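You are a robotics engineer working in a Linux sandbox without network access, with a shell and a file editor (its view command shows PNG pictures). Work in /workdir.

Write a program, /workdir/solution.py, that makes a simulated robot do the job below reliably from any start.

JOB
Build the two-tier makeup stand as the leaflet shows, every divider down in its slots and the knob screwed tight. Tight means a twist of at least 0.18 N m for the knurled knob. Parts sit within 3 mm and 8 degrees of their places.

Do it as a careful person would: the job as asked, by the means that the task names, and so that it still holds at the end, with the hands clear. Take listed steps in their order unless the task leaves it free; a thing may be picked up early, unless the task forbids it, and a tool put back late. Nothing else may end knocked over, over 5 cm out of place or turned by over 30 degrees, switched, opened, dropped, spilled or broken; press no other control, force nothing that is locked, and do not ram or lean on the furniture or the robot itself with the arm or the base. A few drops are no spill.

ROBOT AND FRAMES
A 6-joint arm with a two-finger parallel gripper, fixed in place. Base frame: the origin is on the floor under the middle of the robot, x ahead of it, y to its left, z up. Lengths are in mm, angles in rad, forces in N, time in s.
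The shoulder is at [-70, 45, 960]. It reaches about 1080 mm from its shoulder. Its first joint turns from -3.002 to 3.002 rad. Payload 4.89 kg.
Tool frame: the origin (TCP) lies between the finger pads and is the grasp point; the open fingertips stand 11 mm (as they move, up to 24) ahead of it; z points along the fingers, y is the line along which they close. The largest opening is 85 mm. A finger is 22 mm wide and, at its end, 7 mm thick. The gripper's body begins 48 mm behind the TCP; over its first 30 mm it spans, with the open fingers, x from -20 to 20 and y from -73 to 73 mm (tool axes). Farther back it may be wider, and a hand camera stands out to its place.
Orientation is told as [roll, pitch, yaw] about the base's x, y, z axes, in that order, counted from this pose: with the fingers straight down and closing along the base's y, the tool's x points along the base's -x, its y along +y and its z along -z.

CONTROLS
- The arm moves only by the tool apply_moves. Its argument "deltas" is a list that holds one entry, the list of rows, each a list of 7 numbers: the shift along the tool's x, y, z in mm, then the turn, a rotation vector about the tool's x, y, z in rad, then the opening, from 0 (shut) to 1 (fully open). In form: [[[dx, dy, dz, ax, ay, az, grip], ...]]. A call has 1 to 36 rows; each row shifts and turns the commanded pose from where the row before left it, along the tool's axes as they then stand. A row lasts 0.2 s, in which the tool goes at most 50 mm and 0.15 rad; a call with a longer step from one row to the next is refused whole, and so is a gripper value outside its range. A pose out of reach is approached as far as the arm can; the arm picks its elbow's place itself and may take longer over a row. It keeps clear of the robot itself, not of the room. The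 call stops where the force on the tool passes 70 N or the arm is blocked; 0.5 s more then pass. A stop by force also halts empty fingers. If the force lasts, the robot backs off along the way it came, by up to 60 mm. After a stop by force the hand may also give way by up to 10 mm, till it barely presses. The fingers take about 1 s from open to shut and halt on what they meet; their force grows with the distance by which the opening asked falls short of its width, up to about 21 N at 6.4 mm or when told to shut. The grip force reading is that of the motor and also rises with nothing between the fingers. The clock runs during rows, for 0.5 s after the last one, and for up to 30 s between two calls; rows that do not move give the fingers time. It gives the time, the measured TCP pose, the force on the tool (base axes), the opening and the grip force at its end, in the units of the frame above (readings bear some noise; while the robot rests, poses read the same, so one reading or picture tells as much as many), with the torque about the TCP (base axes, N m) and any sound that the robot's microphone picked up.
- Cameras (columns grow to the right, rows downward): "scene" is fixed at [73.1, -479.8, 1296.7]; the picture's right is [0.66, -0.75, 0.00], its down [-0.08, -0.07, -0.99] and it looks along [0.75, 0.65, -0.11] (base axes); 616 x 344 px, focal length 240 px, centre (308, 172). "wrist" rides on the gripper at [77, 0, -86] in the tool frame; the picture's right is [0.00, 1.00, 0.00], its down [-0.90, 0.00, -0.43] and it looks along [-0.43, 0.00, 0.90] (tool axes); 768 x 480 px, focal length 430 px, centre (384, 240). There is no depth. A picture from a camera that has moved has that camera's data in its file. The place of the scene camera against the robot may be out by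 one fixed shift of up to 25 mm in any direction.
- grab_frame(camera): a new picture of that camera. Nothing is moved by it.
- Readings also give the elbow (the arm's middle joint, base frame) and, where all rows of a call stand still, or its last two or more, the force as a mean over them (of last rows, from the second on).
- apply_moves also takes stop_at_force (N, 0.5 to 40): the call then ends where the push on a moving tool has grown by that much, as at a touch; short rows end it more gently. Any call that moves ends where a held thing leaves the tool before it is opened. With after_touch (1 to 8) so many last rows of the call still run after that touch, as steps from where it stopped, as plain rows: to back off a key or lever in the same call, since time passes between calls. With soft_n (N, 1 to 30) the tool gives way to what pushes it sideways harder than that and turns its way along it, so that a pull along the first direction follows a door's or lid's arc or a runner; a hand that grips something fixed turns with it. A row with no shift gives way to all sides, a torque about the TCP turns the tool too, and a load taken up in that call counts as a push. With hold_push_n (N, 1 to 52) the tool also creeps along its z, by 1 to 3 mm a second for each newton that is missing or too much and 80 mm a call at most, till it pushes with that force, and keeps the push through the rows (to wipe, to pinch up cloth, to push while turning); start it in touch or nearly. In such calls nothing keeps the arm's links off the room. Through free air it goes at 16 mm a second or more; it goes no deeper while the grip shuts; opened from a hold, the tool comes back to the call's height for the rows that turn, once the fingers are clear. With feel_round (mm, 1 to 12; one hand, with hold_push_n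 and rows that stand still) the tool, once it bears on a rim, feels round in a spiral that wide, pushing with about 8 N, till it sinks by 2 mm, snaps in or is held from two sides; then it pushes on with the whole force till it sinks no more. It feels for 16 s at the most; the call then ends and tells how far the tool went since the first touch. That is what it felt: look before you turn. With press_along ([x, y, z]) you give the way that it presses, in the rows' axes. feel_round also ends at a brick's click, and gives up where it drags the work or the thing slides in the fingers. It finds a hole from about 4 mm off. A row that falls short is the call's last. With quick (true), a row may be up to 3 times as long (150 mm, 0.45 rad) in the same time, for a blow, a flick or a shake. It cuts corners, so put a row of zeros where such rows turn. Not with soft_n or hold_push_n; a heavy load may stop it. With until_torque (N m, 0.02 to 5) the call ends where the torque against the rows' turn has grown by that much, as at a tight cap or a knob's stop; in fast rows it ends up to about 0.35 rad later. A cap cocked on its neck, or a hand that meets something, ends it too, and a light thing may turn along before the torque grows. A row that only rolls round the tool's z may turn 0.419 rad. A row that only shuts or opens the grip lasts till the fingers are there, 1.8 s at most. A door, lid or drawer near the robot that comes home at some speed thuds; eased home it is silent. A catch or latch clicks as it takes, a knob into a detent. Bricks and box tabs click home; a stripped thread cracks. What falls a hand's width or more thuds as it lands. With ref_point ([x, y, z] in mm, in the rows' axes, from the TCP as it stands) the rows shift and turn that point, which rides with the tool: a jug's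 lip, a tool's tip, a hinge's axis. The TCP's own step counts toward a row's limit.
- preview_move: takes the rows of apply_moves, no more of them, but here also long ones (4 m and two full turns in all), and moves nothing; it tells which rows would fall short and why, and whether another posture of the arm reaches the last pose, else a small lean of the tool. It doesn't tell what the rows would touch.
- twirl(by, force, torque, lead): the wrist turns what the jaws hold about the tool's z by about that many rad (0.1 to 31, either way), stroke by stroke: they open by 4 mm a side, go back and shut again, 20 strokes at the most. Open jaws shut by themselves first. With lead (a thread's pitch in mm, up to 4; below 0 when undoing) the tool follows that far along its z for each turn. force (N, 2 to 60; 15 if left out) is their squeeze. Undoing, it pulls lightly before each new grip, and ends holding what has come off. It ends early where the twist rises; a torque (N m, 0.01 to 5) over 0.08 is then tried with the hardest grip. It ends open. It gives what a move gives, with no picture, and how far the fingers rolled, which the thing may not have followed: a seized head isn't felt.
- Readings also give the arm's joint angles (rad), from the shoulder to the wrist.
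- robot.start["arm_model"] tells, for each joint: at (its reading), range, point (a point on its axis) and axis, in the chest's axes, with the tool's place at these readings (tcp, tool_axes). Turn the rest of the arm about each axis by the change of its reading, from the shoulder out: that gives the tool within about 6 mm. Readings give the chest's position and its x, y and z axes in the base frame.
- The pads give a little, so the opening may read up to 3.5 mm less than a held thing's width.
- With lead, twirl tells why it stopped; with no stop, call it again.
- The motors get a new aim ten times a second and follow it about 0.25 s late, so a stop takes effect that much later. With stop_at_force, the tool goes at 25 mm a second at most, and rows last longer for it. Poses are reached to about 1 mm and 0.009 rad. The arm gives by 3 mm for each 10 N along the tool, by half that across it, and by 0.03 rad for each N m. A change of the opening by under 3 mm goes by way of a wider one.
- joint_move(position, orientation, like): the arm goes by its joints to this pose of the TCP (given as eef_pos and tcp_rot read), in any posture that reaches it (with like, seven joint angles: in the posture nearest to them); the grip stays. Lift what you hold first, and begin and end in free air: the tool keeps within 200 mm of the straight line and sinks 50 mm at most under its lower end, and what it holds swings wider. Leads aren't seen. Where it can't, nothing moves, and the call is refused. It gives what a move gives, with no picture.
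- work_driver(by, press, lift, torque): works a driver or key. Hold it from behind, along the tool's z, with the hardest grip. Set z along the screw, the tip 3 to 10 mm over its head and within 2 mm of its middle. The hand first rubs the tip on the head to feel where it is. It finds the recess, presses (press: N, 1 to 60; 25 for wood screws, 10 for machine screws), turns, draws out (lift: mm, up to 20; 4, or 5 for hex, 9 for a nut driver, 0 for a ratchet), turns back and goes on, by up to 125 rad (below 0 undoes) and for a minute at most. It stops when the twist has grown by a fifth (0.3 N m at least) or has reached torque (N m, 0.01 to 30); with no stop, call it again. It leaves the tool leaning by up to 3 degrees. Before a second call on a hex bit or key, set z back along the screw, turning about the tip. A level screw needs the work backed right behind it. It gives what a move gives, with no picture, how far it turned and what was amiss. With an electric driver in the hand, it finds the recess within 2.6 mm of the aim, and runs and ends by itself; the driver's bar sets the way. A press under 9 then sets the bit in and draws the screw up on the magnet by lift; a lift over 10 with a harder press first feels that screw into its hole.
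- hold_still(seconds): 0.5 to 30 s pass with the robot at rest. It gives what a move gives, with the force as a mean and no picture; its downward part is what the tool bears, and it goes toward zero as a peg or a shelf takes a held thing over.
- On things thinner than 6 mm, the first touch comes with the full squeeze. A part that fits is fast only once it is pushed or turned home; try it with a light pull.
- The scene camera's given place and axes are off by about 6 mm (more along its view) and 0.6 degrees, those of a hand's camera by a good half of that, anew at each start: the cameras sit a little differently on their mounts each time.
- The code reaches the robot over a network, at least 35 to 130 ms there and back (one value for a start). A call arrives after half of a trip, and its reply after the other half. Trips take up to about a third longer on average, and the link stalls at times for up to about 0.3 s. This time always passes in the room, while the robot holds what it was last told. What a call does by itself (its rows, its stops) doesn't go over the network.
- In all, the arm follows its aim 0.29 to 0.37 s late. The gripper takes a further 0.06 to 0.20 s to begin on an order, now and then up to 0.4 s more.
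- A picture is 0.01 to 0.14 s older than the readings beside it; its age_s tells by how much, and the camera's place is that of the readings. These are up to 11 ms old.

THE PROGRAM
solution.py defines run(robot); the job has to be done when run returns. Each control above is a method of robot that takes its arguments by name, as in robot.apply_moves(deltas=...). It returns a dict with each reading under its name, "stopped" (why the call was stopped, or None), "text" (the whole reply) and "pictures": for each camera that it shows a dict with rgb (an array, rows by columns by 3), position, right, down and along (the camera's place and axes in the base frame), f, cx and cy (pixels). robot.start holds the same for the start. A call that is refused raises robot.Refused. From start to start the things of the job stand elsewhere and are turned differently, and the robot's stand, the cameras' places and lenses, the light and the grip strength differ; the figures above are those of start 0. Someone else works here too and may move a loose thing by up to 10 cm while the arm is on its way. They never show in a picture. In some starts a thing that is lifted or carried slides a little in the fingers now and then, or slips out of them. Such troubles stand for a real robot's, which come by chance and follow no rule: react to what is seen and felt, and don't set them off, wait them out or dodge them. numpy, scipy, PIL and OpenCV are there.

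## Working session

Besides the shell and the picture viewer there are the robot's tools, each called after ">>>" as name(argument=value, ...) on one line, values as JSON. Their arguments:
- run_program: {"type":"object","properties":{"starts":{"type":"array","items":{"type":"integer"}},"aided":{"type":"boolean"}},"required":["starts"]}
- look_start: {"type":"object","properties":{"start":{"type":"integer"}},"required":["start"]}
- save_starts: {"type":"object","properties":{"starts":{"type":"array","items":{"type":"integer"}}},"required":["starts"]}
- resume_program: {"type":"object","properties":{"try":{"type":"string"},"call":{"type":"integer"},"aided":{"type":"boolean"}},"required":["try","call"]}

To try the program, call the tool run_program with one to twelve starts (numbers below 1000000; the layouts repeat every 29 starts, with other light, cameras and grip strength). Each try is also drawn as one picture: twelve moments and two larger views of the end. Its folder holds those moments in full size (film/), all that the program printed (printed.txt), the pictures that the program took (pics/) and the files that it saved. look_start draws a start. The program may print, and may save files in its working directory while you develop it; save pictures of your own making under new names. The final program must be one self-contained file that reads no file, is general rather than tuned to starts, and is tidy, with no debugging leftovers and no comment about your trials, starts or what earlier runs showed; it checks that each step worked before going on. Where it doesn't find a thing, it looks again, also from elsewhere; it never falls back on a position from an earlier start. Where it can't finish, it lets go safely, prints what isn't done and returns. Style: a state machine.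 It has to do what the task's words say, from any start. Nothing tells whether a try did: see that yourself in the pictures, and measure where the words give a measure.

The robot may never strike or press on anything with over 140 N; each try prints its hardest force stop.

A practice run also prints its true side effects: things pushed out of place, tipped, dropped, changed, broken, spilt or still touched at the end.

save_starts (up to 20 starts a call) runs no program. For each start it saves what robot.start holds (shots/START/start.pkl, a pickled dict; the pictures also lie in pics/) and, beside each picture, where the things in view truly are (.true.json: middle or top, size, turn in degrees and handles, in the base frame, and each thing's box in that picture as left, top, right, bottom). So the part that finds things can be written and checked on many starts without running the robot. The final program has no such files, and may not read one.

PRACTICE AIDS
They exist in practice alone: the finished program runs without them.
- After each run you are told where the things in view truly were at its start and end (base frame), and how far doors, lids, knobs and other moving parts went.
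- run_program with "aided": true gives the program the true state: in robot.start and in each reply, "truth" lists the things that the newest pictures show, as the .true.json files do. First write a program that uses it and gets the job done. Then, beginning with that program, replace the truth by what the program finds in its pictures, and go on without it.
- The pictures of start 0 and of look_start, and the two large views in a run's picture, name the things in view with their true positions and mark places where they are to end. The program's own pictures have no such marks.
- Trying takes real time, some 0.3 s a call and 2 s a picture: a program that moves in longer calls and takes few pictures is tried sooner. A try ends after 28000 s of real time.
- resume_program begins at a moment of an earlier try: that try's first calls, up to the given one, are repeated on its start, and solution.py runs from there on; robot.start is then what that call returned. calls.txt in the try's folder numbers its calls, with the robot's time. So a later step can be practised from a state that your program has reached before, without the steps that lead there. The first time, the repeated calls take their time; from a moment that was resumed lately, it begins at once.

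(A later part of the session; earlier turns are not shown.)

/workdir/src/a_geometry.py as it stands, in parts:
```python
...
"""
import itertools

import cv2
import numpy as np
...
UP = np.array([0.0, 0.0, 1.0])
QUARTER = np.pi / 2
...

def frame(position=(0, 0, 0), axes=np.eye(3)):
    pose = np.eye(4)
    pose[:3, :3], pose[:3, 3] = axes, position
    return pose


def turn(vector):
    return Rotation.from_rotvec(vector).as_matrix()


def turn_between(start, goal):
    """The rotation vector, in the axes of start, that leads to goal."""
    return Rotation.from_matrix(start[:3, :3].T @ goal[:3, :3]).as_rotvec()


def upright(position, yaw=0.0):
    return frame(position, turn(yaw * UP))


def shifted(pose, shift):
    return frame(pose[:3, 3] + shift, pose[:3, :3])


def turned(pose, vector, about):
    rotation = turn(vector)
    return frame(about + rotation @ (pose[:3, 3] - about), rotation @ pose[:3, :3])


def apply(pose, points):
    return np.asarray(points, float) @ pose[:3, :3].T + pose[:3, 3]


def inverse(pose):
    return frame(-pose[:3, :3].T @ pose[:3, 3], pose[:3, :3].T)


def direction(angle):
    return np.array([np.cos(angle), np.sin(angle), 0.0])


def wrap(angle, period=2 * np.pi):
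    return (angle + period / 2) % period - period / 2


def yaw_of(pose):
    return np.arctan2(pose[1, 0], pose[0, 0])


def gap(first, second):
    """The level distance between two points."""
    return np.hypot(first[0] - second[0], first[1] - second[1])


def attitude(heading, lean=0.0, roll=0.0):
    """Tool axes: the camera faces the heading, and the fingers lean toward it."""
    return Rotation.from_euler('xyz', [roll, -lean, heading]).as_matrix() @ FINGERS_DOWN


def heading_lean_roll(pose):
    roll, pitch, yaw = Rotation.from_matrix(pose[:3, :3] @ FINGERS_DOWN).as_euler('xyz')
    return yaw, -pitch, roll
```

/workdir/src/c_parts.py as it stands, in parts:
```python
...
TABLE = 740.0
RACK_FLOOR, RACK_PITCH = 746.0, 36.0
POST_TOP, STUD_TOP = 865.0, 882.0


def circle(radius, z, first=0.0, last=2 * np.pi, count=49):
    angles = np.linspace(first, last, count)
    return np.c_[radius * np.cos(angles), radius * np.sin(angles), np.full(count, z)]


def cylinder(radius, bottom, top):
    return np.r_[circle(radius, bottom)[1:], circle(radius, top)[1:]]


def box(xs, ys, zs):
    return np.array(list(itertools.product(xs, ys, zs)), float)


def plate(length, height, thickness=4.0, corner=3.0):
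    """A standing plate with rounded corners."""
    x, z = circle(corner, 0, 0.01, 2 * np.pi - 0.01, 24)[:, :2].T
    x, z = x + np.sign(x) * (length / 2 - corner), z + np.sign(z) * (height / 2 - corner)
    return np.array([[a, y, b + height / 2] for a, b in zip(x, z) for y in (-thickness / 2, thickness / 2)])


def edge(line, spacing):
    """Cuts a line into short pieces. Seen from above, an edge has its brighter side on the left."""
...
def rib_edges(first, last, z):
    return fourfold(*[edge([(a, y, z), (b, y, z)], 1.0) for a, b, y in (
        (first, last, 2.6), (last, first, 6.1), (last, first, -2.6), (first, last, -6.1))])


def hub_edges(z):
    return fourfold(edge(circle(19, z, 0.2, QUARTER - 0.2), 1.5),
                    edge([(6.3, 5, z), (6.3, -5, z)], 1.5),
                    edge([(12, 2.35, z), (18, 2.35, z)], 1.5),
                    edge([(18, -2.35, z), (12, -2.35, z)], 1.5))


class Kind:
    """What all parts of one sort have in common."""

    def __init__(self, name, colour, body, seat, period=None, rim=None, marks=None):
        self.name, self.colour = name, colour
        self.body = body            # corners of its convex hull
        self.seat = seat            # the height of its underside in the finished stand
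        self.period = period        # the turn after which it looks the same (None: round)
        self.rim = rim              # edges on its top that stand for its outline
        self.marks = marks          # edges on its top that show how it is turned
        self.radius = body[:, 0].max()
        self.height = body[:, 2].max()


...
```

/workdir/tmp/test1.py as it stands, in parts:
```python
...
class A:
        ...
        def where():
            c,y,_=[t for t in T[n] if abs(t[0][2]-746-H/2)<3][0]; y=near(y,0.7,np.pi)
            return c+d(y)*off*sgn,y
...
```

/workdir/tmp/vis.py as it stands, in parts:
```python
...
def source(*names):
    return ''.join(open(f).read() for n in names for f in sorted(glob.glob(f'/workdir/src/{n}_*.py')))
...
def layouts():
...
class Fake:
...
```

```bash
cd /workdir && cat > src/b_arm.py <<'EOF'


# ----------------------------------------------------------------------- arm

FULL_OPENING = 85.0
CAMERA = frame([77.0, 0.0, -86.7], turn([0, -0.445, 0]) @ turn(QUARTER * UP))
ARM_LENGTH, WRIST_SIDE, WRIST_LINK, HAND_LENGTH = 817.0, 134.0, 100.0, 242.0
WRIST_RANGE = 2.9
MOST_ROWS = 36


def fingertip(opening):
    """How far the fingertips stand ahead of the TCP."""
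    return np.sqrt(57.5 ** 2 - (opening / 2 - 5.6) ** 2) - 33.0


class Arm:
    """Moves the tool to absolute poses by keeping track of the commanded pose (aim)."""

    def __init__(self, robot):
        self.robot = robot
        self.reading = robot.start
        self.aim = self.pose
        self.grip = FULL_OPENING
        first_joint = robot.start['arm_model']['point'][0]
        self.shoulder = np.add(robot.start['chest position'], first_joint)

    @property
    def pose(self):
        roll, pitch, yaw = self.reading['tcp_rot']
        return frame(self.reading['eef_pos'], attitude(yaw, -pitch, roll))

    @property
    def opening(self):
        return self.reading['opening']

    @property
    def force(self):
        return np.array(self.reading.get('mean force', self.reading['ft_force']))

    def bearing(self, point):
        return np.arctan2(point[1] - self.shoulder[1], point[0] - self.shoulder[0])

    def around(self, bearing, radius, z):
        return self.shoulder * [1, 1, 0] + radius * direction(bearing) + z * UP

    def posture(self, pose):
        """The reach that is left at a pose, and the last joint's angle there."""
        along = pose[:3, 2]
        wrist = pose[:3, 3] - HAND_LENGTH * along - self.shoulder
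        radius = max(np.hypot(*wrist[:2]), WRIST_SIDE + 1)
        swing = np.arctan2(wrist[1], wrist[0]) - np.arcsin(WRIST_SIDE / radius)
        side = direction(swing + QUARTER)
        link = np.cross(along, side)
        link /= np.linalg.norm(link)
        forearm_end = wrist - WRIST_LINK * link - WRIST_SIDE * side
        twist = np.arctan2(link @ pose[:3, 1], np.cross(link, along) @ pose[:3, 1])
        return ARM_LENGTH - np.linalg.norm(forearm_end), twist

    def reaches(self, pose, margin=8.0):
        spare, twist = self.posture(pose)
        return spare > margin and abs(twist) < WRIST_RANGE

    def within_reach(self, pose):
        """The pose, drawn toward the robot as far as it has to be."""
        for _ in range(100):
            if self.posture(pose)[0] > 4:
                break
            pose = shifted(pose, -5 * direction(self.bearing(pose[:3, 3])))
        return pose

    def viewpoint(self, target, distance, heading=0.0, lean=0.0, aside=0.0):
        """A pose within reach for a look at the target. The heading counts from the target's bearing."""
        bearing = self.bearing(target)
        axes = attitude(bearing + heading, lean)
        pose = frame(target + axes @ ([0, aside, 0] - apply(CAMERA, distance * UP)), axes)
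        for _ in range(12):
            if self.posture(pose)[0] > 10:
                break
            pose = turned(pose, -0.05 * direction(bearing + QUARTER), target)
        return self.within_reach(pose)

    def follow(self, path, rest=0, guard=None):
        """Runs one row to each pose of the path, then rows of rest; tells whether it got to the end.

        guard stops the move at that rise of the force.
        """
        path = [self.aim] + list(path)
        path += path[-1:] * rest
        options = {'stop_at_force': guard} if guard else {}
        for start in range(0, len(path) - 1, MOST_ROWS):
            part = path[start:start + MOST_ROWS + 1]
            rows = [[*apply(inverse(a), b[:3, 3]), *turn_between(a, b), self.grip / FULL_OPENING]
                    for a, b in zip(part, part[1:])]
            self.reading = self.robot.apply_moves(deltas=[np.array(rows).tolist()], **options)
            if self.reading['stopped'] or np.linalg.norm(self.pose[:3, 3] - part[-1][:3, 3]) > 20:
                self.aim = self.stopping_place(part)
                return False
        self.aim = path[-1]
        return True

    def stopping_place(self, path):
        """The commanded pose after a move that ended early."""
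        here = self.pose[:3, 3]
        start, way = path[0][:3, 3], path[-1][:3, 3] - path[0][:3, 3]
        on_line = start + way * ((here - start) @ way) / max(way @ way, 1e-9)
        straight = np.linalg.norm(turn_between(path[0], path[-1])) < 0.03
        if straight and np.linalg.norm(on_line - here) < 3:
            return frame(on_line, path[-1][:3, :3])
        return self.pose

    def line(self, goal, step=30.0, **options):
        """Moves straight to the goal, by at most step in a row."""
        way, rotation = goal[:3, 3] - self.aim[:3, 3], turn_between(self.aim, goal)
        count = int(np.ceil(max(1, np.linalg.norm(way) / step, np.linalg.norm(rotation) / 0.13)))
        shares = np.arange(1, count + 1) / count
        return self.follow([frame(self.aim[:3, 3] + s * way, self.aim[:3, :3] @ turn(s * rotation))
                            for s in shares], **options)

    def rise(self, height, step=30.0, **options):
        return self.line(shifted(self.aim, height * UP), step, **options)

    def travel(self, goal, height):
        """Goes round the robot to the goal, with the TCP at least at this height on the way."""
        def polar(pose):
            position = pose[:3, 3]
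            heading, lean, roll = heading_lean_roll(pose)
            bearing, twist = self.bearing(position), self.posture(pose)[1]
            ahead = wrap(heading - bearing + twist) - twist
            return np.array([bearing, gap(position, self.shoulder), position[2], ahead, lean, roll])

        def placed(bearing, radius, z, ahead, lean, roll):
            return self.within_reach(frame(self.around(bearing, radius, z), attitude(bearing + ahead, lean, roll)))

        stops = np.array([polar(self.aim)] * 2 + [polar(goal)] * 2)
        stops[1:3, 2] = np.maximum(stops[1:3, 2], height)
        path = []
        for a, b in zip(stops, stops[1:]):
            change = np.abs(b - a)
            length = np.linalg.norm([change[0] * max(a[1], b[1]), change[1], change[2]])
            angle = np.linalg.norm([b[0] + b[3] - a[0] - a[3], change[4], change[5]])
            count = int(np.ceil(max(length / 32, angle / 0.12) - 1e-6))
            path += [placed(*(a + (b - a) * (i + 1) / count)) for i in range(count)]
            path += path[-1:] * (count > 0)
        return self.follow(path or [goal])

    def open(self, opening):
        """Sets the opening (0 shuts the grip) and waits for the fingers."""
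        self.grip = opening
        self.follow([self.aim])

    def twirl(self, **options):
        """Turns what is between the fingers stroke by stroke; gives the reason why it stopped."""
        self.reading = self.robot.twirl(**options)
        self.aim, self.grip = self.pose, self.opening
        return self.reading['stopped'] or ''
EOF
python3 - <<'EOF'
s=open('/workdir/src/c_parts.py').read()
a=s.index("class Kind:")
s=s[:a]+'''@dataclass
class Grip:
    """How a part is taken."""
    width: float            # between the fingers
    opening: float          # on the way to it
    low: float              # the height on the part of the fingertips
    high: float             # the height of the top of what they hold
    angle: float = 0.0      # from the part's x axis to the hand's heading


@dataclass(eq=False)
class Kind:
    """What all parts of one sort have in common."""
    name: str
    colour: str
    body: np.ndarray            # the corners of its convex hull
    seat: float                 # the height of its underside in the finished stand
    period: float = 0.0         # the turn after which it looks the same (0: round)
    grip: Grip = None
    rim: np.ndarray = None      # edges on its top that stand for its outline
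    marks: np.ndarray = None    # further edges on its top

    @property
    def radius(self):
        return self.body[:, 0].max()

    @property
    def height(self):
        return self.body[:, 2].max()

    def turns(self):
        """The turns about its axis that change nothing; of a round part, a choice of them."""
        return np.arange(0, 6.28, self.period or np.pi / 8)


BASE = Kind('base', 'white', cylinder(97.1, 4, 32), TABLE, QUARTER, None,
            edge(circle(97.1, 31.9, count=181), 3.4), rib_edges(86, 92, 29))
TIER = Kind('upper tier', 'white', cylinder(75.1, 0, 18), TABLE + 78, QUARTER, Grip(21, 42, 5.3, 16),
            edge(circle(75.1, 17.9, count=181), 2.7), rib_edges(64, 70, 15))
TALL_HUB = Kind('tall hub', 'brass', cylinder(19, 0, 62), TABLE + 16, QUARTER,
                Grip(38, 58, 43, 62, QUARTER / 2), marks=hub_edges(62))
SHORT_HUB = Kind('short hub', 'brass', cylinder(19, 0, 30), TABLE + 94, QUARTER,
                 Grip(38, 58, 8, 30, QUARTER / 2), marks=hub_edges(30))
TALL_DIVIDER = Kind('tall divider', 'teal', plate(82, 60), TABLE + 16, np.pi, Grip(4, 22, 39, 60))
SHORT_DIVIDER = Kind('short divider', 'pink', plate(60, 40), TABLE + 82, np.pi, Grip(4, 22, 18, 40))
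DISC = Kind('top disc', 'white', np.r_[cylinder(25, 1, 8), cylinder(24, 0, 9)], TABLE + 124,
            grip=Grip(50, 70, 1.0, 9))
KNOB = Kind('knob', 'brass', np.r_[cylinder(15, 8, 22), cylinder(12.3, 8, 25), cylinder(9, 0, 8)], TABLE + 133,
            grip=Grip(30, 50, 5, 22))

POST = np.r_[box((-6, 6), (-6, 6), (16, 121)), box((-3.5, 3.5), (-3.5, 3.5), (121, 142))]
RACKS = {TALL_DIVIDER: box((-30, 30), (-78, 78), (-6, 12)), SHORT_DIVIDER: box((-22, 22), (-78, 78), (-6, 12))}
DIVIDERS = {TALL_DIVIDER: (TALL_HUB, BASE), SHORT_DIVIDER: (SHORT_HUB, TIER)}   # and what holds their ends
LEAFLET = [TALL_HUB, *[TALL_DIVIDER] * 4, TIER, SHORT_HUB, *[SHORT_DIVIDER] * 4, DISC, KNOB]
'''
s=s.replace("""RACK_FLOOR, RACK_PITCH = 746.0, 36.0
POST_TOP, STUD_TOP = 865.0, 882.0
""","""RACK_FLOOR, RACK_PITCH = TABLE + 6, 36.0
POST_TOP, STUD_TOP = TABLE + 125, TABLE + 142
SLOT_END = 11.0     # from the stand's axis to a divider's inner end
""")
open('/workdir/src/c_parts.py','w').write(s)
s=open('/workdir/src/a_geometry.py').read()
s=s.replace("import itertools\n","import itertools\nfrom dataclasses import dataclass\n")
s=s.replace("def upright(position, yaw=0.0):\n    return frame(position, turn(yaw * UP))\n","def upright(position, yaw=0.0):\n    return frame(position, turn(yaw * UP))\n\n\ndef spun(pose, angle):\n    \"\"\"The pose, turned about its own z axis.\"\"\"\n    return pose @ upright((0, 0, 0), angle)\n")
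open('/workdir/src/a_geometry.py','w').write(s)
EOF
cat > src/d_vision.py <<'EOF'


# -------------------------------------------------------------------- vision

UNSEEN = 0.45   # what a hidden pixel counts for in a match


def first(items):
    return items[0]


def finger_blocks(opening):
    """Convex blocks that make up both fingers, in the tool's frame."""
    y, z = opening / 2, fingertip(opening)
    pad = box((-11, 11), (y, y + 7.5), (z - 38, z))
    backing = np.r_[box((-8, 8), (y + 7, y + 10), (z - 8,)), box((-8, 8), (y + 7, y + 16), (z - 22, z - 40))]
    inner_link = np.r_[box((-19.5, 19.5), (y + 0.5, y + 14), (z - 50, z - 37)), box((-19.5, 19.5), (6, 19), (-84,))]
    outer_link = np.r_[box((-14, 14), (y + 8, y + 20), (z - 38, z - 50)),
                       box((-14, 14), (y + 24, y + 32), (z - 50, z - 66)),
                       box((-14, 14), (38, 68), (-90,))]
    return [block * [1, side, 1] for side in (1, -1) for block in (pad, backing, inner_link, outer_link)]


def grown(mask, margin):
    return cv2.dilate(np.uint8(mask), cv2.getStructuringElement(cv2.MORPH_ELLIPSE, (2 * margin + 1,) * 2)) > 0


def sample(image, pixels):
    pixels = np.asarray(pixels, np.float32)
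    return cv2.remap(image, pixels[..., 0], pixels[..., 1], cv2.INTER_CUBIC, borderMode=cv2.BORDER_REPLICATE)


def robust_solve(misses, values, scale):
    """Least squares that pay little heed to misses beyond scale, and hold the values near 0 +- 1."""
    for _ in range(8):
        miss = misses(values)
        slopes = np.array([misses(values + 1e-4 * unit) - miss for unit in np.eye(len(values))]).T / 1e-4
        weighted = slopes.T / (1 + (miss / scale) ** 2) / (3 * scale) ** 2
        values = values - np.linalg.solve(weighted @ slopes + np.eye(len(values)), weighted @ miss + values)
    return values


class View:
    """One picture of the wrist camera, and ways to find parts in it."""

    def __init__(self, picture, mount, opening):
        axes = np.array([picture['right'], picture['down'], picture['along']]).T
        self.given = frame(picture['position'], Rotation.from_matrix(axes).as_matrix())
        self.tool = self.given @ inverse(CAMERA)
        self.camera = self.given @ mount
        self.focal = picture['f']
        self.middle = np.array([picture['cx'], picture['cy']]) - 0.5
        self.size = picture['rgb'].shape[:2]
        self.fingers = self.cover([apply(self.tool, block) for block in finger_blocks(opening)], 3)
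        self.tints, self.masks = self.sort_colours(np.asarray(picture['rgb'], np.float32))

    def sort_colours(self, rgb):
        """For each colour of the parts, a tint that is high on them and a mask of them."""
        smooth = cv2.GaussianBlur(rgb, (0, 0), 0.8)
        most, least = smooth.max(2), smooth.min(2)
        grey = (least > 0.72 * most) & (most > 35) & (most < 140) & ~self.fingers
        table = np.median(smooth[grey], 0) if grey.mean() > 0.03 else np.full(3, 80.0)
        balance = np.float32(table.mean() / table)
        red, green, blue = cv2.split(rgb * balance)
        tints = {'white': (rgb * balance).min(2), 'brass': red - blue, 'teal': green - red, 'pink': red - green}
        red, green, blue = cv2.split(smooth * balance)
        most, least = (smooth * balance).max(2), (smooth * balance).min(2)
        golden = (red > green) & (green > 0.5 * red) & (blue < 0.4 * red) & (red - blue > 10)
        gleaming = (red > 225) & (green > 0.82 * red) & (blue < 0.7 * red)
        return tints, {'table': grey,
                       'white': (least > 0.7 * most) & (least > 1.6 * table.mean()),
                       'brass': grown(golden | gleaming, 2) & (blue < 0.72 * red),
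                       'teal': (red < 0.72 * green) & (blue > 0.6 * green) & (green - red > 12),
                       'pink': (green < 0.8 * red) & (blue > 0.95 * green) & (red - green > 18)}

    def project(self, points, camera=None):
        camera = self.camera if camera is None else camera
        seen = (np.asarray(points) - camera[:3, 3]) @ camera[:3, :3]
        return self.middle + self.focal * seen[..., :2] / np.maximum(seen[..., 2:], 5.0)

    def on_level(self, pixels, z):
        """The points at this height that pixels show."""
        rays = (pixels - self.middle) / self.focal @ self.camera[:3, :2].T + self.camera[:3, 2]
        return self.camera[:3, 3] + rays * (z - self.camera[2, 3]) / np.minimum(rays[..., 2:], -0.05)

    def cover(self, solids, margin=0, corner=(0, 0), size=None):
        """The pixels that convex solids cover, in the picture or in a window of it."""
        canvas = np.zeros(size or self.size, np.uint8)
        for solid in solids:
            pixels = np.clip(self.project(solid) - corner, -4000, 4000)
            cv2.fillConvexPoly(canvas, cv2.convexHull(np.int32(pixels * 16)), 1, shift=4)
        return grown(canvas, margin)

    def shows(self, pixels, hidden):
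        column, row = np.rint(pixels).astype(int).T
        inside = (column > 3) & (column < self.size[1] - 4) & (row > 3) & (row < self.size[0] - 4)
        return inside & ~hidden[row * inside, column * inside]

    # Rough places, by silhouettes.

    def evidence(self, colours, closing, hidden):
        """How much each pixel speaks for lying on a part, and for lying beside it."""
        mask = np.uint8(np.any([self.masks[colour] for colour in colours], 0) & ~hidden)
        mask = cv2.morphologyEx(mask, cv2.MORPH_CLOSE, np.ones((closing, closing), np.uint8)) > 0
        return [np.where(hidden, UNSEEN, layer).astype(np.float32) for layer in (mask, ~mask & ~self.masks['white'])]

    def match(self, solids, pose, reach, evidence):
        """Slides the silhouette of solids over the picture. Gives the best score (1 at most) and its pose."""
        placed = [apply(pose, solid) for solid in solids]
        pixels = self.project(np.concatenate(placed))
        if np.ptp(pixels, axis=0).max() > 900:
            return 0.0, pose
        corner = np.floor(pixels.min(0)).astype(int) - 12
        width, height = np.ceil(pixels.max(0)).astype(int) + 13 - corner
        inside = self.cover(placed, 0, corner, (height, width))
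        slack = 1 + min(int(cv2.distanceTransform(np.uint8(inside), cv2.DIST_L2, 3).max() / 30), 8)
        beside = grown(inside, slack + 3) & ~grown(inside, slack)
        score = -1.0
        for layer, shape in zip(evidence, (inside, beside)):
            window = cv2.warpAffine(layer, np.c_[np.eye(2), reach - corner], (width + 2 * reach, height + 2 * reach),
                                    flags=cv2.INTER_NEAREST, borderValue=UNSEEN)
            score = score + cv2.matchTemplate(window, np.float32(shape / shape.sum()), cv2.TM_CCORR)
        _, best, _, place = cv2.minMaxLoc(score)
        middle = np.concatenate(placed).mean(0)
        return best, shifted(pose, self.on_level(self.project(middle) + place - reach, middle[2]) - middle)

    def sightings(self, colours, solids, z, yaws, hidden):
        """Matches a shape that stands at height z to the patches of its colours: (score, pose) for each."""
        corners = np.concatenate(solids)
        level = z + corners[:, 2].mean()
        span = np.ptp(corners, axis=0).max() * self.focal / max(self.camera[2, 3] - level, 100.0)
        evidence = self.evidence(colours, 2 * int(span / 24 * (len(yaws) == 1)) + 1, hidden)
        mask = cv2.resize(np.float32(evidence[0] > UNSEEN), None, fx=0.25, fy=0.25, interpolation=cv2.INTER_AREA)
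        near, far = (cv2.GaussianBlur(mask, (0, 0), span * share / 4, borderType=cv2.BORDER_CONSTANT)
                     for share in (0.25, 0.5))
        patchiness, found = near - far, []
        for _ in range(8):
            _, strength, _, spot = cv2.minMaxLoc(patchiness)
            if strength < 0.015:
                break
            cv2.circle(patchiness, spot, int(span / 6) + 1, 0.0, -1)
            place = self.on_level(4.0 * np.array(spot) + 1.5, level) * [1, 1, 0] + z * UP
            score, pose = max((self.match(solids, upright(place, yaw), int(span / 2), evidence) for yaw in yaws),
                              key=first)
            for spread in (0.12, 0.04, 0.01) if score > 0.2 else ():
                turns = np.linspace(-spread, spread, 5) if len(yaws) > 1 else [0.0]
                score, pose = max((self.match(solids, spun(pose, angle), 12, evidence) for angle in turns), key=first)
            found.append((score, pose))
        return found

    # Exact places, by edges.

    def outline(self, kind, pose):
        """The edges by which a part stands out in this view, in the part's frame."""
        if kind.rim is not None:
            eye = apply(inverse(pose), self.camera[:3, 3])
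            return kind.rim[kind.rim[:, 0, :2] @ eye[:2] < 1.05 * kind.radius ** 2]
        pixels = np.float32(self.project(apply(pose, kind.body)))
        hull = cv2.convexHull(pixels, clockwise=True, returnPoints=False)[:, 0]
        return edge(kind.body[np.r_[hull, hull[0]]], 1.0)

    def across(self, pieces):
        """The pixels in the middle of pieces of edge, and the normals toward their darker side."""
        ends = self.project(pieces)
        along = ends[:, 1] - ends[:, 0]
        return ends.mean(1), along[:, ::-1] * [-1, 1] / np.maximum(np.linalg.norm(along, axis=1, keepdims=True), 1e-6)

    def find_edges(self, colour, pieces, reach, hidden):
        """Looks for each piece of edge within reach pixels to either side of it.

        Gives the pixels found, the normals there, and which pieces were in view and were found.
        """
        middle, normal = self.across(pieces)
        steps = np.arange(-reach - 2, reach + 2.01, 0.25)
        profile = sample(self.tints[colour], middle[:, None] + normal[:, None] * steps[:, None])
        fall = -4 * gaussian_filter1d(profile, 3, axis=1, order=1, mode='nearest')
        peaks = (fall[:, 8:-8] >= fall[:, 7:-9]) & (fall[:, 8:-8] > fall[:, 9:-7])
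        merit = peaks * fall[:, 8:-8] * (1 - 0.5 * (steps[8:-8] / reach) ** 2)
        best = merit.argmax(1) + 8
        before, peak, after = (fall[np.arange(len(best)), best + k] for k in (-1, 0, 1))
        offset = steps[best] + 0.125 * (before - after) / np.minimum(before - 2 * peak + after, -1e-6)
        pixels = middle + normal * np.clip(offset, -reach, reach)[:, None]
        visible = self.shows(middle, hidden)
        return pixels, normal, visible, visible & (merit.max(1) > 2.5) & self.shows(pixels, hidden)

    def clearest(self, colour, pieces, poses, hidden):
        """The one of the poses at which these pieces of edge show the most contrast."""
        def contrast(pose):
            middle, normal = self.across(apply(pose, pieces))
            inner, outer = sample(self.tints[colour], [middle - 1.5 * normal, middle + 1.5 * normal])
            return np.sum(np.clip(inner - outer, -40, 40) * self.shows(middle, hidden))
        return max(poses, key=contrast)

    def edges(self, kind, pose):
        outline = self.outline(kind, pose)
        return outline if kind.marks is None else np.r_[outline, kind.marks]

    def fit(self, kind, pose, doubt, hidden, reaches=(5, 3, 2), marks=True):
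        """Moves a part's model onto its edges. Gives the pose and the share of its edges that fit.

        doubt says how far the pose may be out: three shifts, and three turns about a point
        near its top, in the part's axes.
        """
        doubt, pivot = np.asarray(doubt, float), (kind.height - 10) * UP
        free = np.flatnonzero(doubt)

        def moved(values):
            change = np.zeros(6)
            change[free] = values * doubt[free]
            return pose @ turned(frame(change[:3]), change[3:], pivot + change[:3])

        def misses(values):
            return ((self.project(apply(moved(values), pieces.mean(1))) - pixels) * normal).sum(1)

        best = np.zeros(len(free))
        for reach in reaches:
            pieces = (self.edges if marks and reach < 5 else self.outline)(kind, moved(best))
            pixels, normal, visible, found = self.find_edges(kind.colour, apply(moved(best), pieces), reach, hidden)
            if found.sum() < 12:
                return pose, 0.0
            best = robust_solve(lambda values: misses(values)[found], best, max(reach / 5, 0.4))
        return moved(best), np.sum(found & (np.abs(misses(best)) < 1.2)) / max(visible.sum(), 0.2 * len(pieces))

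    def measure(self, kind, pose, hidden):
        """Fits a standing part whose place is known to some mm and, unless it is a divider, whose turn is not."""
        if kind.period == QUARTER:
            pose = self.fit(kind, pose, (4, 4, 0, 0, 0, 0), hidden, (8, 4), marks=False)[0]
            turns = [spun(pose, angle) for angle in np.arange(-QUARTER / 2, QUARTER / 2, 0.012)]
            pose = self.clearest(kind.colour, kind.marks, turns, hidden)
        return self.fit(kind, pose, (3, 3, 0, 0, 0, 0.05 * bool(kind.period)), hidden)


def calibrate(views, bases):
    """Finds how the camera sits on its mount from views of the base and its rough pose in each.

    Gives the mount, the base's pose and the least share of the rim that fits in any view.
    """
    doubt = np.array([5, 5, 5, 0.01, 0.01, 0.01, 20, 20, 0.1])
    start = upright(np.r_[np.mean([base[:2, 3] for base in bases], 0), TABLE])

    def unpack(values):
        change = values * doubt
        return frame(change[:3], turn(change[3:6])), shifted(start, change[6:])

    def misses(values):
        trial_mount, trial_base = unpack(values)
        return [((view.project(apply(trial_base, points), view.given @ trial_mount) - pixels) * normal).sum(1)
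                for view, (points, pixels, normal, _) in zip(views, seen)]

    best = np.zeros(9)
    for reach, scale in ((2, 5.0), (4, 1.0), (2, 0.4)):
        seen = []
        for view, base in zip(views, bases):
            pieces = view.outline(BASE, base)
            pixels, normal, visible, found = view.find_edges('white', apply(base, pieces), reach, view.fingers)
            seen.append((pieces.mean(1)[found], pixels[found], normal[found], max(visible.sum(), 30)))
        best = robust_solve(lambda values: np.concatenate(misses(values)), best, scale)
        mount, base = unpack(best)
        bases = [base] * len(views)
        for view in views:
            view.camera = view.given @ mount
    return mount, base, min(np.sum(np.abs(miss) < 0.9) / item[3] for miss, item in zip(misses(best), seen))
EOF
cat > src/e_scene.py <<'EOF'


# --------------------------------------------------------------------- scene

def columns(solid):
    """Points that fill the space under a solid's top, down to the table."""
    top = solid[solid[:, 2] > solid[:, 2].max() - 3.5]
    hull = top[cv2.convexHull(np.float32(top[:, :2]), returnPoints=False)[:, 0]]
    outline = edge(np.r_[hull, hull[:1]], 3.0)[:, 0] * [1, 1, 0]
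    return np.concatenate([outline + z * UP for z in np.arange(solid[:, 2].max(), TABLE, -6.0)])


class Scene:
    """What is known of the things on the table."""

    def __init__(self):
        self.base = None        # the exact pose of the stand's base
        self.fitted = []        # (kind, pose in the base's frame) for each part on the stand
        self.seen = {}          # kind: (score, poses) of the loose parts, as last seen
        self.racks = {}         # kind of divider: the pose of its rack
        self.vacated = []       # the places from which parts were taken
        self.table_bearings = []

    def left(self, kind):
        """How many parts of this kind are still to be fitted."""
        return LEAFLET.count(kind) - sum(other is kind for other, _ in self.fitted)

    def place_of(self, kind):
        """A fitted part's pose in the base's frame."""
        return next((place for other, place in self.fitted if other is kind), np.eye(4))

    def tray(self):
        """The stand's uppermost tray, by whose rim the stand is measured."""
        return BASE if self.left(TIER) else TIER

    def stand(self, above=-1.0):
        """The stand's convex solids in the base's frame, but for those that end under a height."""
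        solids = [BASE.body, POST] + [apply(place, kind.body) for kind, place in self.fitted]
        return [solid for solid in solids if solid[:, 2].max() > above]

    def stand_cover(self, view, above=-1.0):
        return view.cover([apply(self.base, solid) for solid in self.stand(above)], 2)

    def obstacles(self, but=None):
        """Points on everything that the hand has to keep clear of, but for the loose part at one pose."""
        solids = [apply(self.base, solid) for solid in self.stand()]
        solids += [apply(pose, RACKS[kind]) for kind, pose in self.racks.items()]
        solids += [apply(pose, kind.body) for kind, (_, poses) in self.seen.items() for pose in poses
                   if kind is not BASE and pose is not but]
        return np.concatenate([columns(solid) for solid in solids])

    def sightings(self, view, kind, hidden):
        """Where a view may show the stand, a loose part or a row of dividers: (score, poses) for each."""
        if kind is BASE:
            solids = [solid for solid in self.stand() if np.hypot(*solid.mean(0)[:2]) < 10]
            found = view.sightings(('white', 'brass', 'teal', 'pink') if self.fitted else ('white',),
                                   solids, TABLE, [0.0], hidden)
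            return [(score, [pose]) for score, pose in found if score > (0.45 if self.base is not None else 0.6)]
        if self.base is not None:
            hidden = hidden | self.stand_cover(view)
        if kind not in DIVIDERS:
            found = view.sightings([kind.colour], [kind.body], TABLE, [0.0], hidden)
            return [(score, [pose]) for score, pose in found if score > 0.7]
        count = self.left(kind)
        row = [frame((0, (i - (count - 1) / 2) * RACK_PITCH, 0)) for i in range(count)]
        found = view.sightings([kind.colour], [apply(place, kind.body) for place in row], RACK_FLOOR,
                               np.arange(0, np.pi, 0.15 if count > 1 else 0.08), hidden)
        return [(score, [pose @ place for place in row]) for score, pose in found if score > 0.5]

    def note(self, view, kinds, hidden):
        """Records what a view shows of these kinds. Each patch of it goes to the kind that matches best."""
        found = [(score, kind, poses) for kind in kinds for score, poses in self.sightings(view, kind, hidden)]
        taken = []
        for score, kind, poses in sorted(found, key=first, reverse=True):
            pixel = view.project(apply(poses[0], kind.height / 2 * UP))
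            if any(other is kind or other.colour == kind.colour and gap(pixel, spot) < 30 for other, spot in taken):
                continue
            taken.append((kind, pixel))
            if score > self.seen.get(kind, (0.0,))[0] - 0.05:
                self.seen[kind] = score, poses
                if len(poses) == 4:
                    self.racks[kind] = frame((poses[0][:3, 3] + poses[3][:3, 3]) / 2, poses[0][:3, :3])

    def note_table(self, view, arm):
        """Records in which directions from the robot a view shows the table."""
        rows, cols = np.nonzero(~grown(~view.masks['table'], 10)[::12, ::12])
        points = view.on_level(12.0 * np.c_[cols, rows], TABLE)
        self.table_bearings += [arm.bearing(point) for point in points if 500 < gap(point, arm.shoulder) < 1000]

    def free_slots(self, kind):
        filled = [round(np.arctan2(place[1, 3], place[0, 3]) / QUARTER) % 4
                  for other, place in self.fitted if other is kind]
        return [slot for slot in range(4) if slot not in filled]

    def seat(self, kind, slot=None):
        """Where a part belongs, in the base's frame. A divider's x axis points away from the post."""
        if kind not in DIVIDERS:
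            return frame((kind.seat - TABLE) * UP)
        hub, tray = DIVIDERS[kind]
        inner = apply(self.place_of(hub), 15 * direction(slot * QUARTER))
        outer = apply(self.place_of(tray), (tray.radius - 7) * direction(slot * QUARTER))
        yaw = np.arctan2(outer[1] - inner[1], outer[0] - inner[0])
        middle = inner * [1, 1, 0] + (SLOT_END - 15 + kind.radius) * direction(yaw)
        return upright(middle + (kind.seat - TABLE) * UP, yaw)


# ------------------------------------------------------------------ planning

CARRYING_HEIGHT = STUD_TOP + 20     # of a held part's underside
FREE_HEIGHT = STUD_TOP + 50         # of the TCP with an empty hand
LEANS = sorted(np.arange(-8, 9) / 10, key=lambda lean: abs(lean) + lean / 4)


def hand_blocks(opening):
    """The boxes that hold the hand and its camera: least and greatest x, y (to either side) and z."""
    y, z = opening / 2, fingertip(opening)
    return np.array([[(-11, y, z - 38), (11, y + 8, z)],
                     [(-8, y, z - 38), (8, y + 15, z - 8)],
                     [(-20, y, -90), (20, y + 32, z - 37)],
                     [(-20, 0, -90), (20, 73, -48)],
                     [(-45, 0, -260), (45, 50, -78)],
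                     [(20, 0, -130), (100, 25, -68)]])


def clearance(tool, openings, obstacles):
    """How far the hand stays from the obstacles and, but for its fingertips, from the table."""
    blocks = np.concatenate([hand_blocks(opening) for opening in openings])
    points = apply(inverse(tool), obstacles)
    points[:, 1] = np.abs(points[:, 1])
    points = points[(points[:, 1] < 90) & (np.abs(points[:, 0]) < 120)][:, None]
    outside = np.maximum(np.maximum(blocks[:, 0] - points, points - blocks[:, 1]), 0)
    lowest = apply(tool, box(*blocks[-1].T))[:, 2].min()
    return min(np.linalg.norm(outside, axis=2).min(initial=20.0), lowest - TABLE - 5)


def grip_pose(kind, angle, lean):
    """The tool's pose in the frame of the part that it holds."""
    grip, axes = kind.grip, attitude(kind.grip.angle + angle, lean)
    thin = grip.high - grip.low < 12
    aside = np.clip(30 * lean, -6, 6) * thin        # the pads then bear with their lower corner
    middle = (grip.low + grip.high) / 2
    to_tip = (middle - grip.low - (11 - abs(aside)) * abs(np.sin(lean))) / np.cos(lean)
    return frame(middle * UP + axes @ [-aside, 0, to_tip - fingertip(grip.width)], axes)


def lift_off(kind):
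    """How far a part is lifted straight up to be clear of its neighbours."""
    return kind.height + 10 if kind in DIVIDERS else 35.0


class Planner:
    """Chooses among the ways to hold a part, by the arm's reach and the room for the hand."""

    def __init__(self, arm, scene):
        self.arm, self.scene = arm, scene

    def grips(self, kind, pose, obstacles):
        """The ways to take a part, the least leaning first: (cost, the tool's pose in its frame)."""
        for lean in LEANS:
            options = []
            for angle in kind.turns():
                grip = grip_pose(kind, angle, lean)
                tool = pose @ grip
                if self.arm.reaches(tool) and self.arm.reaches(shifted(tool, lift_off(kind) * UP)):
                    room = clearance(tool, (kind.grip.width, kind.grip.opening), obstacles)
                    if room > 2.5:
                        cost = abs(lean) + lean / 4 + 0.01 * abs(self.arm.posture(tool)[1]) + 0.2 / room
                        options.append((cost, grip))
            yield from sorted(options, key=first)

    def placing(self, kind, held, slot, obstacles):
        """The best turn of a held part on the stand and how far over its seat it is let go, or None."""
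        options = []
        for angle in kind.turns():
            tool = self.scene.base @ spun(self.scene.seat(kind, slot), angle) @ inverse(held)
            if not (self.arm.reaches(tool) and self.arm.reaches(shifted(tool, (CARRYING_HEIGHT - kind.seat) * UP))):
                continue
            openings = kind.grip.width, kind.grip.width + 12
            drop = next((drop for drop in (range(0, 50, 2) if kind is TALL_HUB else [0])
                         if clearance(shifted(tool, drop * UP), openings, obstacles) > 1.5), None)
            if drop is not None:
                twist = self.arm.posture(tool)[1]
                options.append((abs(twist + 2.4 if kind is KNOB else twist) + drop / 4, angle, drop))
        return min(options)[1:] if options else None

    def best_grip(self, kind, pose, slot, obstacles):
        """The cheapest grip by which the part at this pose can also be fitted: (cost, grip), or (inf, None)."""
        for cost, grip in self.grips(kind, pose, obstacles):
            upright_hand = abs(heading_lean_roll(grip)[1]) < 0.01
            if (upright_hand or kind is not KNOB) and self.placing(kind, inverse(grip), slot, obstacles):
                return cost, grip
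        return np.inf, None

    def choose(self, kind):
        """Which loose part of this kind to take, by what grip and for which slot: (pose, grip, slot)."""
        poses = self.scene.seen[kind][1]
        if gap(poses[0][:3, 3], self.arm.shoulder) > gap(poses[-1][:3, 3], self.arm.shoulder):
            poses.reverse()
        slots = self.scene.free_slots(kind) if kind in DIVIDERS else [None]
        table = []
        for pose in poses:
            obstacles = self.scene.obstacles(but=pose)
            table.append([self.best_grip(kind, pose, slot, obstacles) for slot in slots])
        order = min(itertools.permutations(range(len(slots))),
                    key=lambda order: sum(min(row[i][0], 9.0) * (1.1 - n / 30)
                                          for n, (row, i) in enumerate(zip(table, order))))
        return poses[0], table[0][order[0]][1], slots[order[0]]
EOF
cat > tmp/t8.py <<'EOF'
from vis import *
exec(source('a','b','c','d','e'))
N={'tall hub':TALL_HUB,'upper tier':TIER,'short hub':SHORT_HUB,'top disc':DISC,'knurled knob':KNOB,'tall divider':TALL_DIVIDER,'short divider':SHORT_DIVIDER}
for n,(s,T) in layouts().items():
    t0=time.time(); arm=Arm(Fake(s)); sc=Scene(); pl=Planner(arm,sc)
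    P=lambda t,z:upright([*t['centre'][:2],z],np.radians(t['yaw']))
    sc.base=P(T['stand base'][0],TABLE)
    for name,k in N.items():
        if name in T and len(T[name])==LEAFLET.count(k):
            ps=[P(t,RACK_FLOOR if k in DIVIDERS else TABLE) for t in T[name]]; sc.seen[k]=(1,ps)
            if len(ps)==4: sc.racks[k]=frame((ps[0][:3,3]+ps[3][:3,3])/2,ps[0][:3,:3])
    line='%2d'%n
    for k in LEAFLET:
        if k not in sc.seen: line+='    ?    '; sc.fitted.append((k,sc.seat(k,sc.free_slots(k)[0] if k in DIVIDERS else None))); continue
        pose,grip,slot=pl.choose(k)
        if grip is None: line+='  NONE   '
        else:
            ang,drop=pl.placing(k,inverse(grip),slot,sc.obstacles(pose)); line+=' %4.1f/%s%s'%(heading_lean_roll(grip)[1],'%-2d'%drop if slot is None else 's%d'%slot,' ')
        sc.seen[k][1].pop(0); sc.fitted.append((k,sc.seat(k,slot)))
    print(line,'%.0fs'%(time.time()-t0))
EOF
cd tmp && python3 t8.py
```

```text
 0 -0.0/14   0.1/s0   0.1/s2   0.1/s3  -0.1/s1  -0.0/0   -0.0/0      ?        ?        ?        ?     -0.0/0   -0.0/0   1s
 1 -0.0/14  -0.0/s0  -0.0/s1  -0.0/s2  -0.0/s3  -0.0/0   -0.0/0   -0.0/s0  -0.0/s1  -0.0/s2  -0.0/s3  -0.0/0    NONE    2s
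 2 -0.0/14  -0.0/s0  -0.0/s1  -0.1/s2  -0.2/s3  -0.0/0   -0.0/0   -0.0/s0  -0.0/s1  -0.0/s2  -0.0/s3  -0.0/0   -0.0/0   1s
 3 -0.0/14     ?        ?        ?        ?     -0.0/0   -0.0/0   -0.0/s0  -0.0/s1  -0.0/s2  -0.0/s3  -0.0/0    NONE    1s
 4 -0.0/14  -0.0/s0  -0.0/s1  -0.0/s2  -0.0/s3  -0.0/0   -0.0/0   -0.0/s0  -0.0/s1  -0.0/s2  -0.0/s3  -0.0/0   -0.0/0   2s
 5  0.2/12  -0.0/s0  -0.0/s1  -0.0/s2  -0.0/s3  -0.0/0   -0.0/0   -0.0/s0  -0.0/s1  -0.0/s2  -0.0/s3  -0.0/0   -0.0/0   1s
 6 -0.0/14   0.1/s1   0.1/s2   0.1/s3   NONE    -0.0/0   -0.0/0      ?        ?        ?        ?     -0.0/0      ?     1s
 7 -0.0/14  -0.0/s0  -0.0/s1  -0.0/s2  -0.0/s3  -0.0/0   -0.0/0   -0.0/s0  -0.0/s1  -0.0/s2  -0.0/s3  -0.3/0   -0.0/0   1s
 8 -0.0/14  -0.0/s0  -0.0/s1  -0.1/s2  -0.2/s3  -0.0/0   -0.0/0   -0.0/s0  -0.0/s1  -0.0/s2  -0.0/s3  -0.0/0   -0.0/0   2s
 9 -0.0/14  -0.0/s1  -0.0/s2  -0.1/s0  -0.0/s3  -0.0/0   -0.0/0   -0.0/s1  -0.0/s2  -0.0/s3  -0.1/s0  -0.0/0    NONE    1s
10 -0.0/14  -0.0/s0  -0.0/s1  -0.0/s2  -0.0/s3  -0.0/0   -0.0/0   -0.0/s0  -0.0/s1  -0.0/s2  -0.0/s3  -0.0/0   -0.0/0   2s
11 -0.0/14  -0.0/s0  -0.0/s1  -0.0/s2  -0.0/s3  -0.0/0   -0.0/0      ?        ?        ?        ?     -0.0/0      ?     1s
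12 -0.0/14  -0.0/s0  -0.0/s1  -0.0/s2  -0.0/s3  -0.0/0   -0.0/0      ?        ?        ?        ?     -0.0/0   -0.0/0   1s
13 -0.0/14  -0.0/s0  -0.0/s1  -0.0/s2  -0.0/s3  -0.0/0   -0.0/0   -0.0/s0  -0.0/s1  -0.0/s2  -0.0/s3  -0.0/0   -0.0/0   2s
14 -0.0/14  -0.0/s0  -0.1/s1  -0.3/s2  -0.7/s3  -0.0/0   -0.0/0   -0.0/s0  -0.0/s1  -0.1/s2  -0.2/s3  -0.0/0   -0.0/0   2s
15 -0.0/14  -0.0/s0  -0.0/s1  -0.0/s2  -0.0/s3  -0.0/0   -0.0/0    0.1/s0   0.1/s1   0.1/s2   0.1/s3  -0.0/0    NONE    1s
16 -0.0/14  -0.0/s0  -0.0/s1  -0.0/s2  -0.0/s3  -0.0/0   -0.0/0   -0.0/s0  -0.0/s1  -0.0/s2  -0.0/s3  -0.0/0   -0.0/0   2s
17 -0.0/14  -0.0/s0  -0.0/s1  -0.0/s2  -0.0/s3  -0.0/0   -0.0/0   -0.0/s0  -0.0/s1  -0.0/s2  -0.0/s3  -0.0/0   -0.0/0   1s
18 -0.0/14  -0.0/s0  -0.0/s1  -0.0/s2  -0.0/s3  -0.0/0   -0.0/0   -0.0/s0  -0.0/s1  -0.0/s2  -0.0/s3  -0.0/0   -0.0/0   1s
19 -0.0/14  -0.0/s0  -0.0/s1  -0.0/s2  -0.0/s3  -0.0/0   -0.0/0   -0.0/s0  -0.0/s1  -0.0/s2  -0.0/s3  -0.0/0   -0.0/0   2s
20 -0.4/0   -0.0/s0  -0.0/s1  -0.1/s2   NONE    -0.0/0   -0.0/0   -0.0/s0  -0.0/s1  -0.0/s2   0.1/s3  -0.5/0   -0.0/0   2s
21 -0.0/14   0.1/s0   0.1/s1   0.1/s2   NONE    -0.0/0   -0.0/0      ?        ?        ?        ?     -0.0/0      ?     1s
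22 -0.0/14  -0.0/s0  -0.0/s1  -0.0/s2  -0.0/s3  -0.0/0   -0.0/0   -0.0/s0  -0.0/s1  -0.0/s2  -0.0/s3  -0.0/0    NONE    2s
23 -0.0/14  -0.1/s0  -0.3/s1  -0.4/s3   NONE    -0.0/0   -0.0/0   -0.0/s0  -0.0/s1  -0.0/s2  -0.0/s3  -0.0/0   -0.0/0   2s
24 -0.0/14  -0.0/s0  -0.0/s1  -0.0/s2  -0.0/s3  -0.0/0   -0.0/0   -0.0/s0  -0.0/s1  -0.0/s2  -0.0/s3  -0.3/0   -0.0/0   2s
25 -0.0/14     ?        ?        ?        ?     -0.0/0   -0.0/0   -0.0/s0  -0.0/s1  -0.0/s2  -0.0/s3  -0.0/0   -0.0/0   1s
26 -0.0/14  -0.0/s0  -0.0/s1  -0.0/s2  -0.0/s3  -0.0/0   -0.0/0   -0.0/s0  -0.0/s1  -0.0/s2  -0.0/s3  -0.0/0   -0.0/0   2s
27 -0.0/14  -0.0/s0  -0.0/s1  -0.0/s2  -0.0/s3  -0.0/0   -0.0/0   -0.0/s0  -0.0/s1  -0.0/s2  -0.0/s3  -0.2/0   -0.0/0   2s
28 -0.0/14  -0.0/s0  -0.0/s1  -0.0/s2  -0.0/s3  -0.0/0   -0.0/0   -0.0/s0  -0.0/s1  -0.0/s2  -0.0/s3  -0.0/0   -0.0/0   2s
```

```bash
cd /workdir/tmp && python3 - <<'EOF'
s=open('/workdir/src/e_scene.py').read()
s=s.replace("""            drop = next((drop for drop in (range(0, 50, 2) if kind is TALL_HUB else [0])
                         if clearance(shifted(tool, drop * UP), openings, obstacles) > 1.5), None)""","""            drop = next((drop for drop in range(0, MOST_DROP.get(kind, 0) + 1, 2)
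                         if clearance(shifted(tool, drop * UP), openings, obstacles) > 1.5), None)""")
s=s.replace("""LEANS = sorted""","""MOST_DROP = {TALL_HUB: 40, TALL_DIVIDER: 8}     # how far they may slide home where the hand can't follow
LEANS = sorted""")
open('/workdir/src/e_scene.py','w').write(s)
EOF
python3 t8.py | grep -E "^( 6|20|21|23|14| 0)"; cat > t9.py <<'EOF'
exec(open('t8.py').read().split("for n,(s,T)")[0])
for n in (23,14,20):
    s,T=layouts()[n]; arm=Arm(Fake(s)); sc=Scene(); pl=Planner(arm,sc)
    P=lambda t,z:upright([*t['centre'][:2],z],np.radians(t['yaw']))
    sc.base=P(T['stand base'][0],TABLE); k=TALL_DIVIDER; sc.fitted=[(TALL_HUB,sc.seat(TALL_HUB))]
    pose=max([P(t,RACK_FLOOR) for t in T['tall divider']],key=lambda p:gap(p[:3,3],arm.shoulder)); ob=sc.obstacles()
    print(n,pose[:3,3],np.degrees(yaw_of(pose)-arm.bearing(pose[:3,3])))
    for lean in (-.9,-.8,-.7,-.6,-.5,-.2,.2,.5,.6,.7,.8):
        for a in k.turns():
            g=grip_pose(k,a,lean); t=pose@g; sp,tw=arm.posture(t); sp2=arm.posture(shifted(t,70*UP))[0]
            if sp>-5: print('  ',lean,round(a,1),'spare %.0f %.0f tw %.2f room %.1f'%(sp,sp2,tw,clearance(t,(4,22),ob)),[pl.placing(k,inverse(g),sl,ob) for sl in range(4)])
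EOF
python3 t9.py | sed 's/np.float64//g' | cut -c1-170
```

```text
 0 -0.0/14   0.1/s0   0.1/s1   0.1/s2  -0.1/s3  -0.0/0   -0.0/0      ?        ?        ?        ?     -0.0/0   -0.0/0   1s
 6 -0.0/14   0.1/s0   0.1/s1   0.1/s2   0.1/s3  -0.0/0   -0.0/0      ?        ?        ?        ?     -0.0/0      ?     1s
14 -0.0/14  -0.0/s0  -0.1/s1  -0.3/s2  -0.7/s3  -0.0/0   -0.0/0   -0.0/s0  -0.0/s1  -0.1/s2  -0.2/s3  -0.0/0   -0.0/0   2s
20 -0.4/0   -0.0/s0  -0.0/s1  -0.1/s2   0.2/s3  -0.0/0   -0.0/0   -0.0/s0  -0.0/s1  -0.0/s2   0.1/s3  -0.5/0   -0.0/0   2s
21 -0.0/14   0.1/s0   0.1/s1   0.1/s2   0.1/s3  -0.0/0   -0.0/0      ?        ?        ?        ?     -0.0/0      ?     1s
23 -0.0/14  -0.1/s0  -0.3/s1  -0.4/s3   NONE    -0.0/0   -0.0/0   -0.0/s0  -0.0/s1  -0.0/s2  -0.0/s3  -0.0/0   -0.0/0   2s
23 [334. 956. 746.] -52.0174190888032
   -0.9 3.1 spare 22 25 tw -2.44 room 20.0 [None, ((3.141592653589793), 0), None, ((3.141592653589793), 0)]
   -0.8 3.1 spare 20 20 tw -2.40 room 20.0 [None, ((3.141592653589793), 0), None, ((3.141592653589793), 0)]
   -0.7 3.1 spare 15 13 tw -2.37 room 20.0 [None, ((3.141592653589793), 0), None, ((3.141592653589793), 0)]
   -0.6 3.1 spare 7 3 tw -2.35 room 20.0 [None, ((3.141592653589793), 0), None, ((3.141592653589793), 0)]
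   -0.5 3.1 spare -3 -8 tw -2.34 room 20.0 [None, ((3.141592653589793), 0), None, ((3.141592653589793), 0)]
   0.5 0.0 spare -3 -8 tw 0.80 room 20.0 [((3.141592653589793), 0), ((3.141592653589793), 0), None, ((3.141592653589793), 0)]
   0.6 0.0 spare 7 3 tw 0.79 room 20.0 [((3.141592653589793), 0), ((3.141592653589793), 0), None, ((3.141592653589793), 0)]
   0.7 0.0 spare 15 13 tw 0.77 room 20.0 [((3.141592653589793), 0), ((3.141592653589793), 0), None, ((3.141592653589793), 0)]
   0.8 0.0 spare 20 20 tw 0.75 room 20.0 [((3.141592653589793), 0), ((3.141592653589793), 0), None, ((3.141592653589793), 0)]
14 [337. 928. 746.] -62.38178119132859
   -0.9 3.1 spare 23 24 tw -2.20 room 20.0 [((3.141592653589793), 0), None, None, ((3.141592653589793), 0)]
   -0.8 3.1 spare 21 20 tw -2.17 room 20.0 [((3.141592653589793), 0), None, None, ((3.141592653589793), 0)]
   -0.7 3.1 spare 18 15 tw -2.15 room 20.0 [((3.141592653589793), 0), None, None, ((3.141592653589793), 0)]
   -0.6 3.1 spare 12 7 tw -2.14 room 20.0 [((3.141592653589793), 0), None, None, ((3.141592653589793), 0)]
   -0.5 3.1 spare 5 -1 tw -2.14 room 20.0 [((3.141592653589793), 0), None, None, ((3.141592653589793), 0)]
   0.5 0.0 spare 5 -1 tw 1.01 room 20.0 [((3.141592653589793), 0), None, None, ((3.141592653589793), 0)]
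   0.6 0.0 spare 12 7 tw 1.00 room 20.0 [((3.141592653589793), 0), None, None, ((3.141592653589793), 0)]
   0.7 0.0 spare 18 15 tw 0.99 room 20.0 [((3.141592653589793), 0), None, None, ((3.141592653589793), 0)]
   0.8 0.0 spare 21 20 tw 0.97 room 20.0 [((3.141592653589793), 0), None, None, ((3.141592653589793), 0)]
20 [538. 783. 746.] 24.39758806575854
   -0.9 3.1 spare 164 168 tw 2.64 room 20.0 [None, None, None, None]
   -0.8 3.1 spare 157 158 tw 2.60 room 20.0 [None, None, None, None]
   -0.7 3.1 spare 146 144 tw 2.58 room 20.0 [None, None, None, None]
   -0.6 3.1 spare 131 127 tw 2.56 room 20.0 [None, None, None, None]
   -0.5 3.1 spare 114 108 tw 2.55 room 20.0 [((3.141592653589793), 0), None, None, None]
   -0.2 3.1 spare 52 42 tw 2.55 room 20.0 [((0.0), 0), ((0.0), 0), ((3.141592653589793), 0), None]
   0.2 0.0 spare 52 42 tw -0.60 room 20.0 [((3.141592653589793), 0), ((3.141592653589793), 0), ((3.141592653589793), 0), ((0.0), 4)]
   0.5 0.0 spare 114 108 tw -0.60 room 20.0 [((3.141592653589793), 0), ((3.141592653589793), 0), None, None]
   0.6 0.0 spare 131 127 tw -0.58 room 20.0 [None, ((3.141592653589793), 0), None, None]
   0.7 0.0 spare 146 144 tw -0.57 room 20.0 [None, ((3.141592653589793), 0), None, None]
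   0.8 0.0 spare 157 158 tw -0.54 room 20.0 [None, ((3.141592653589793), 0), None, None]
```

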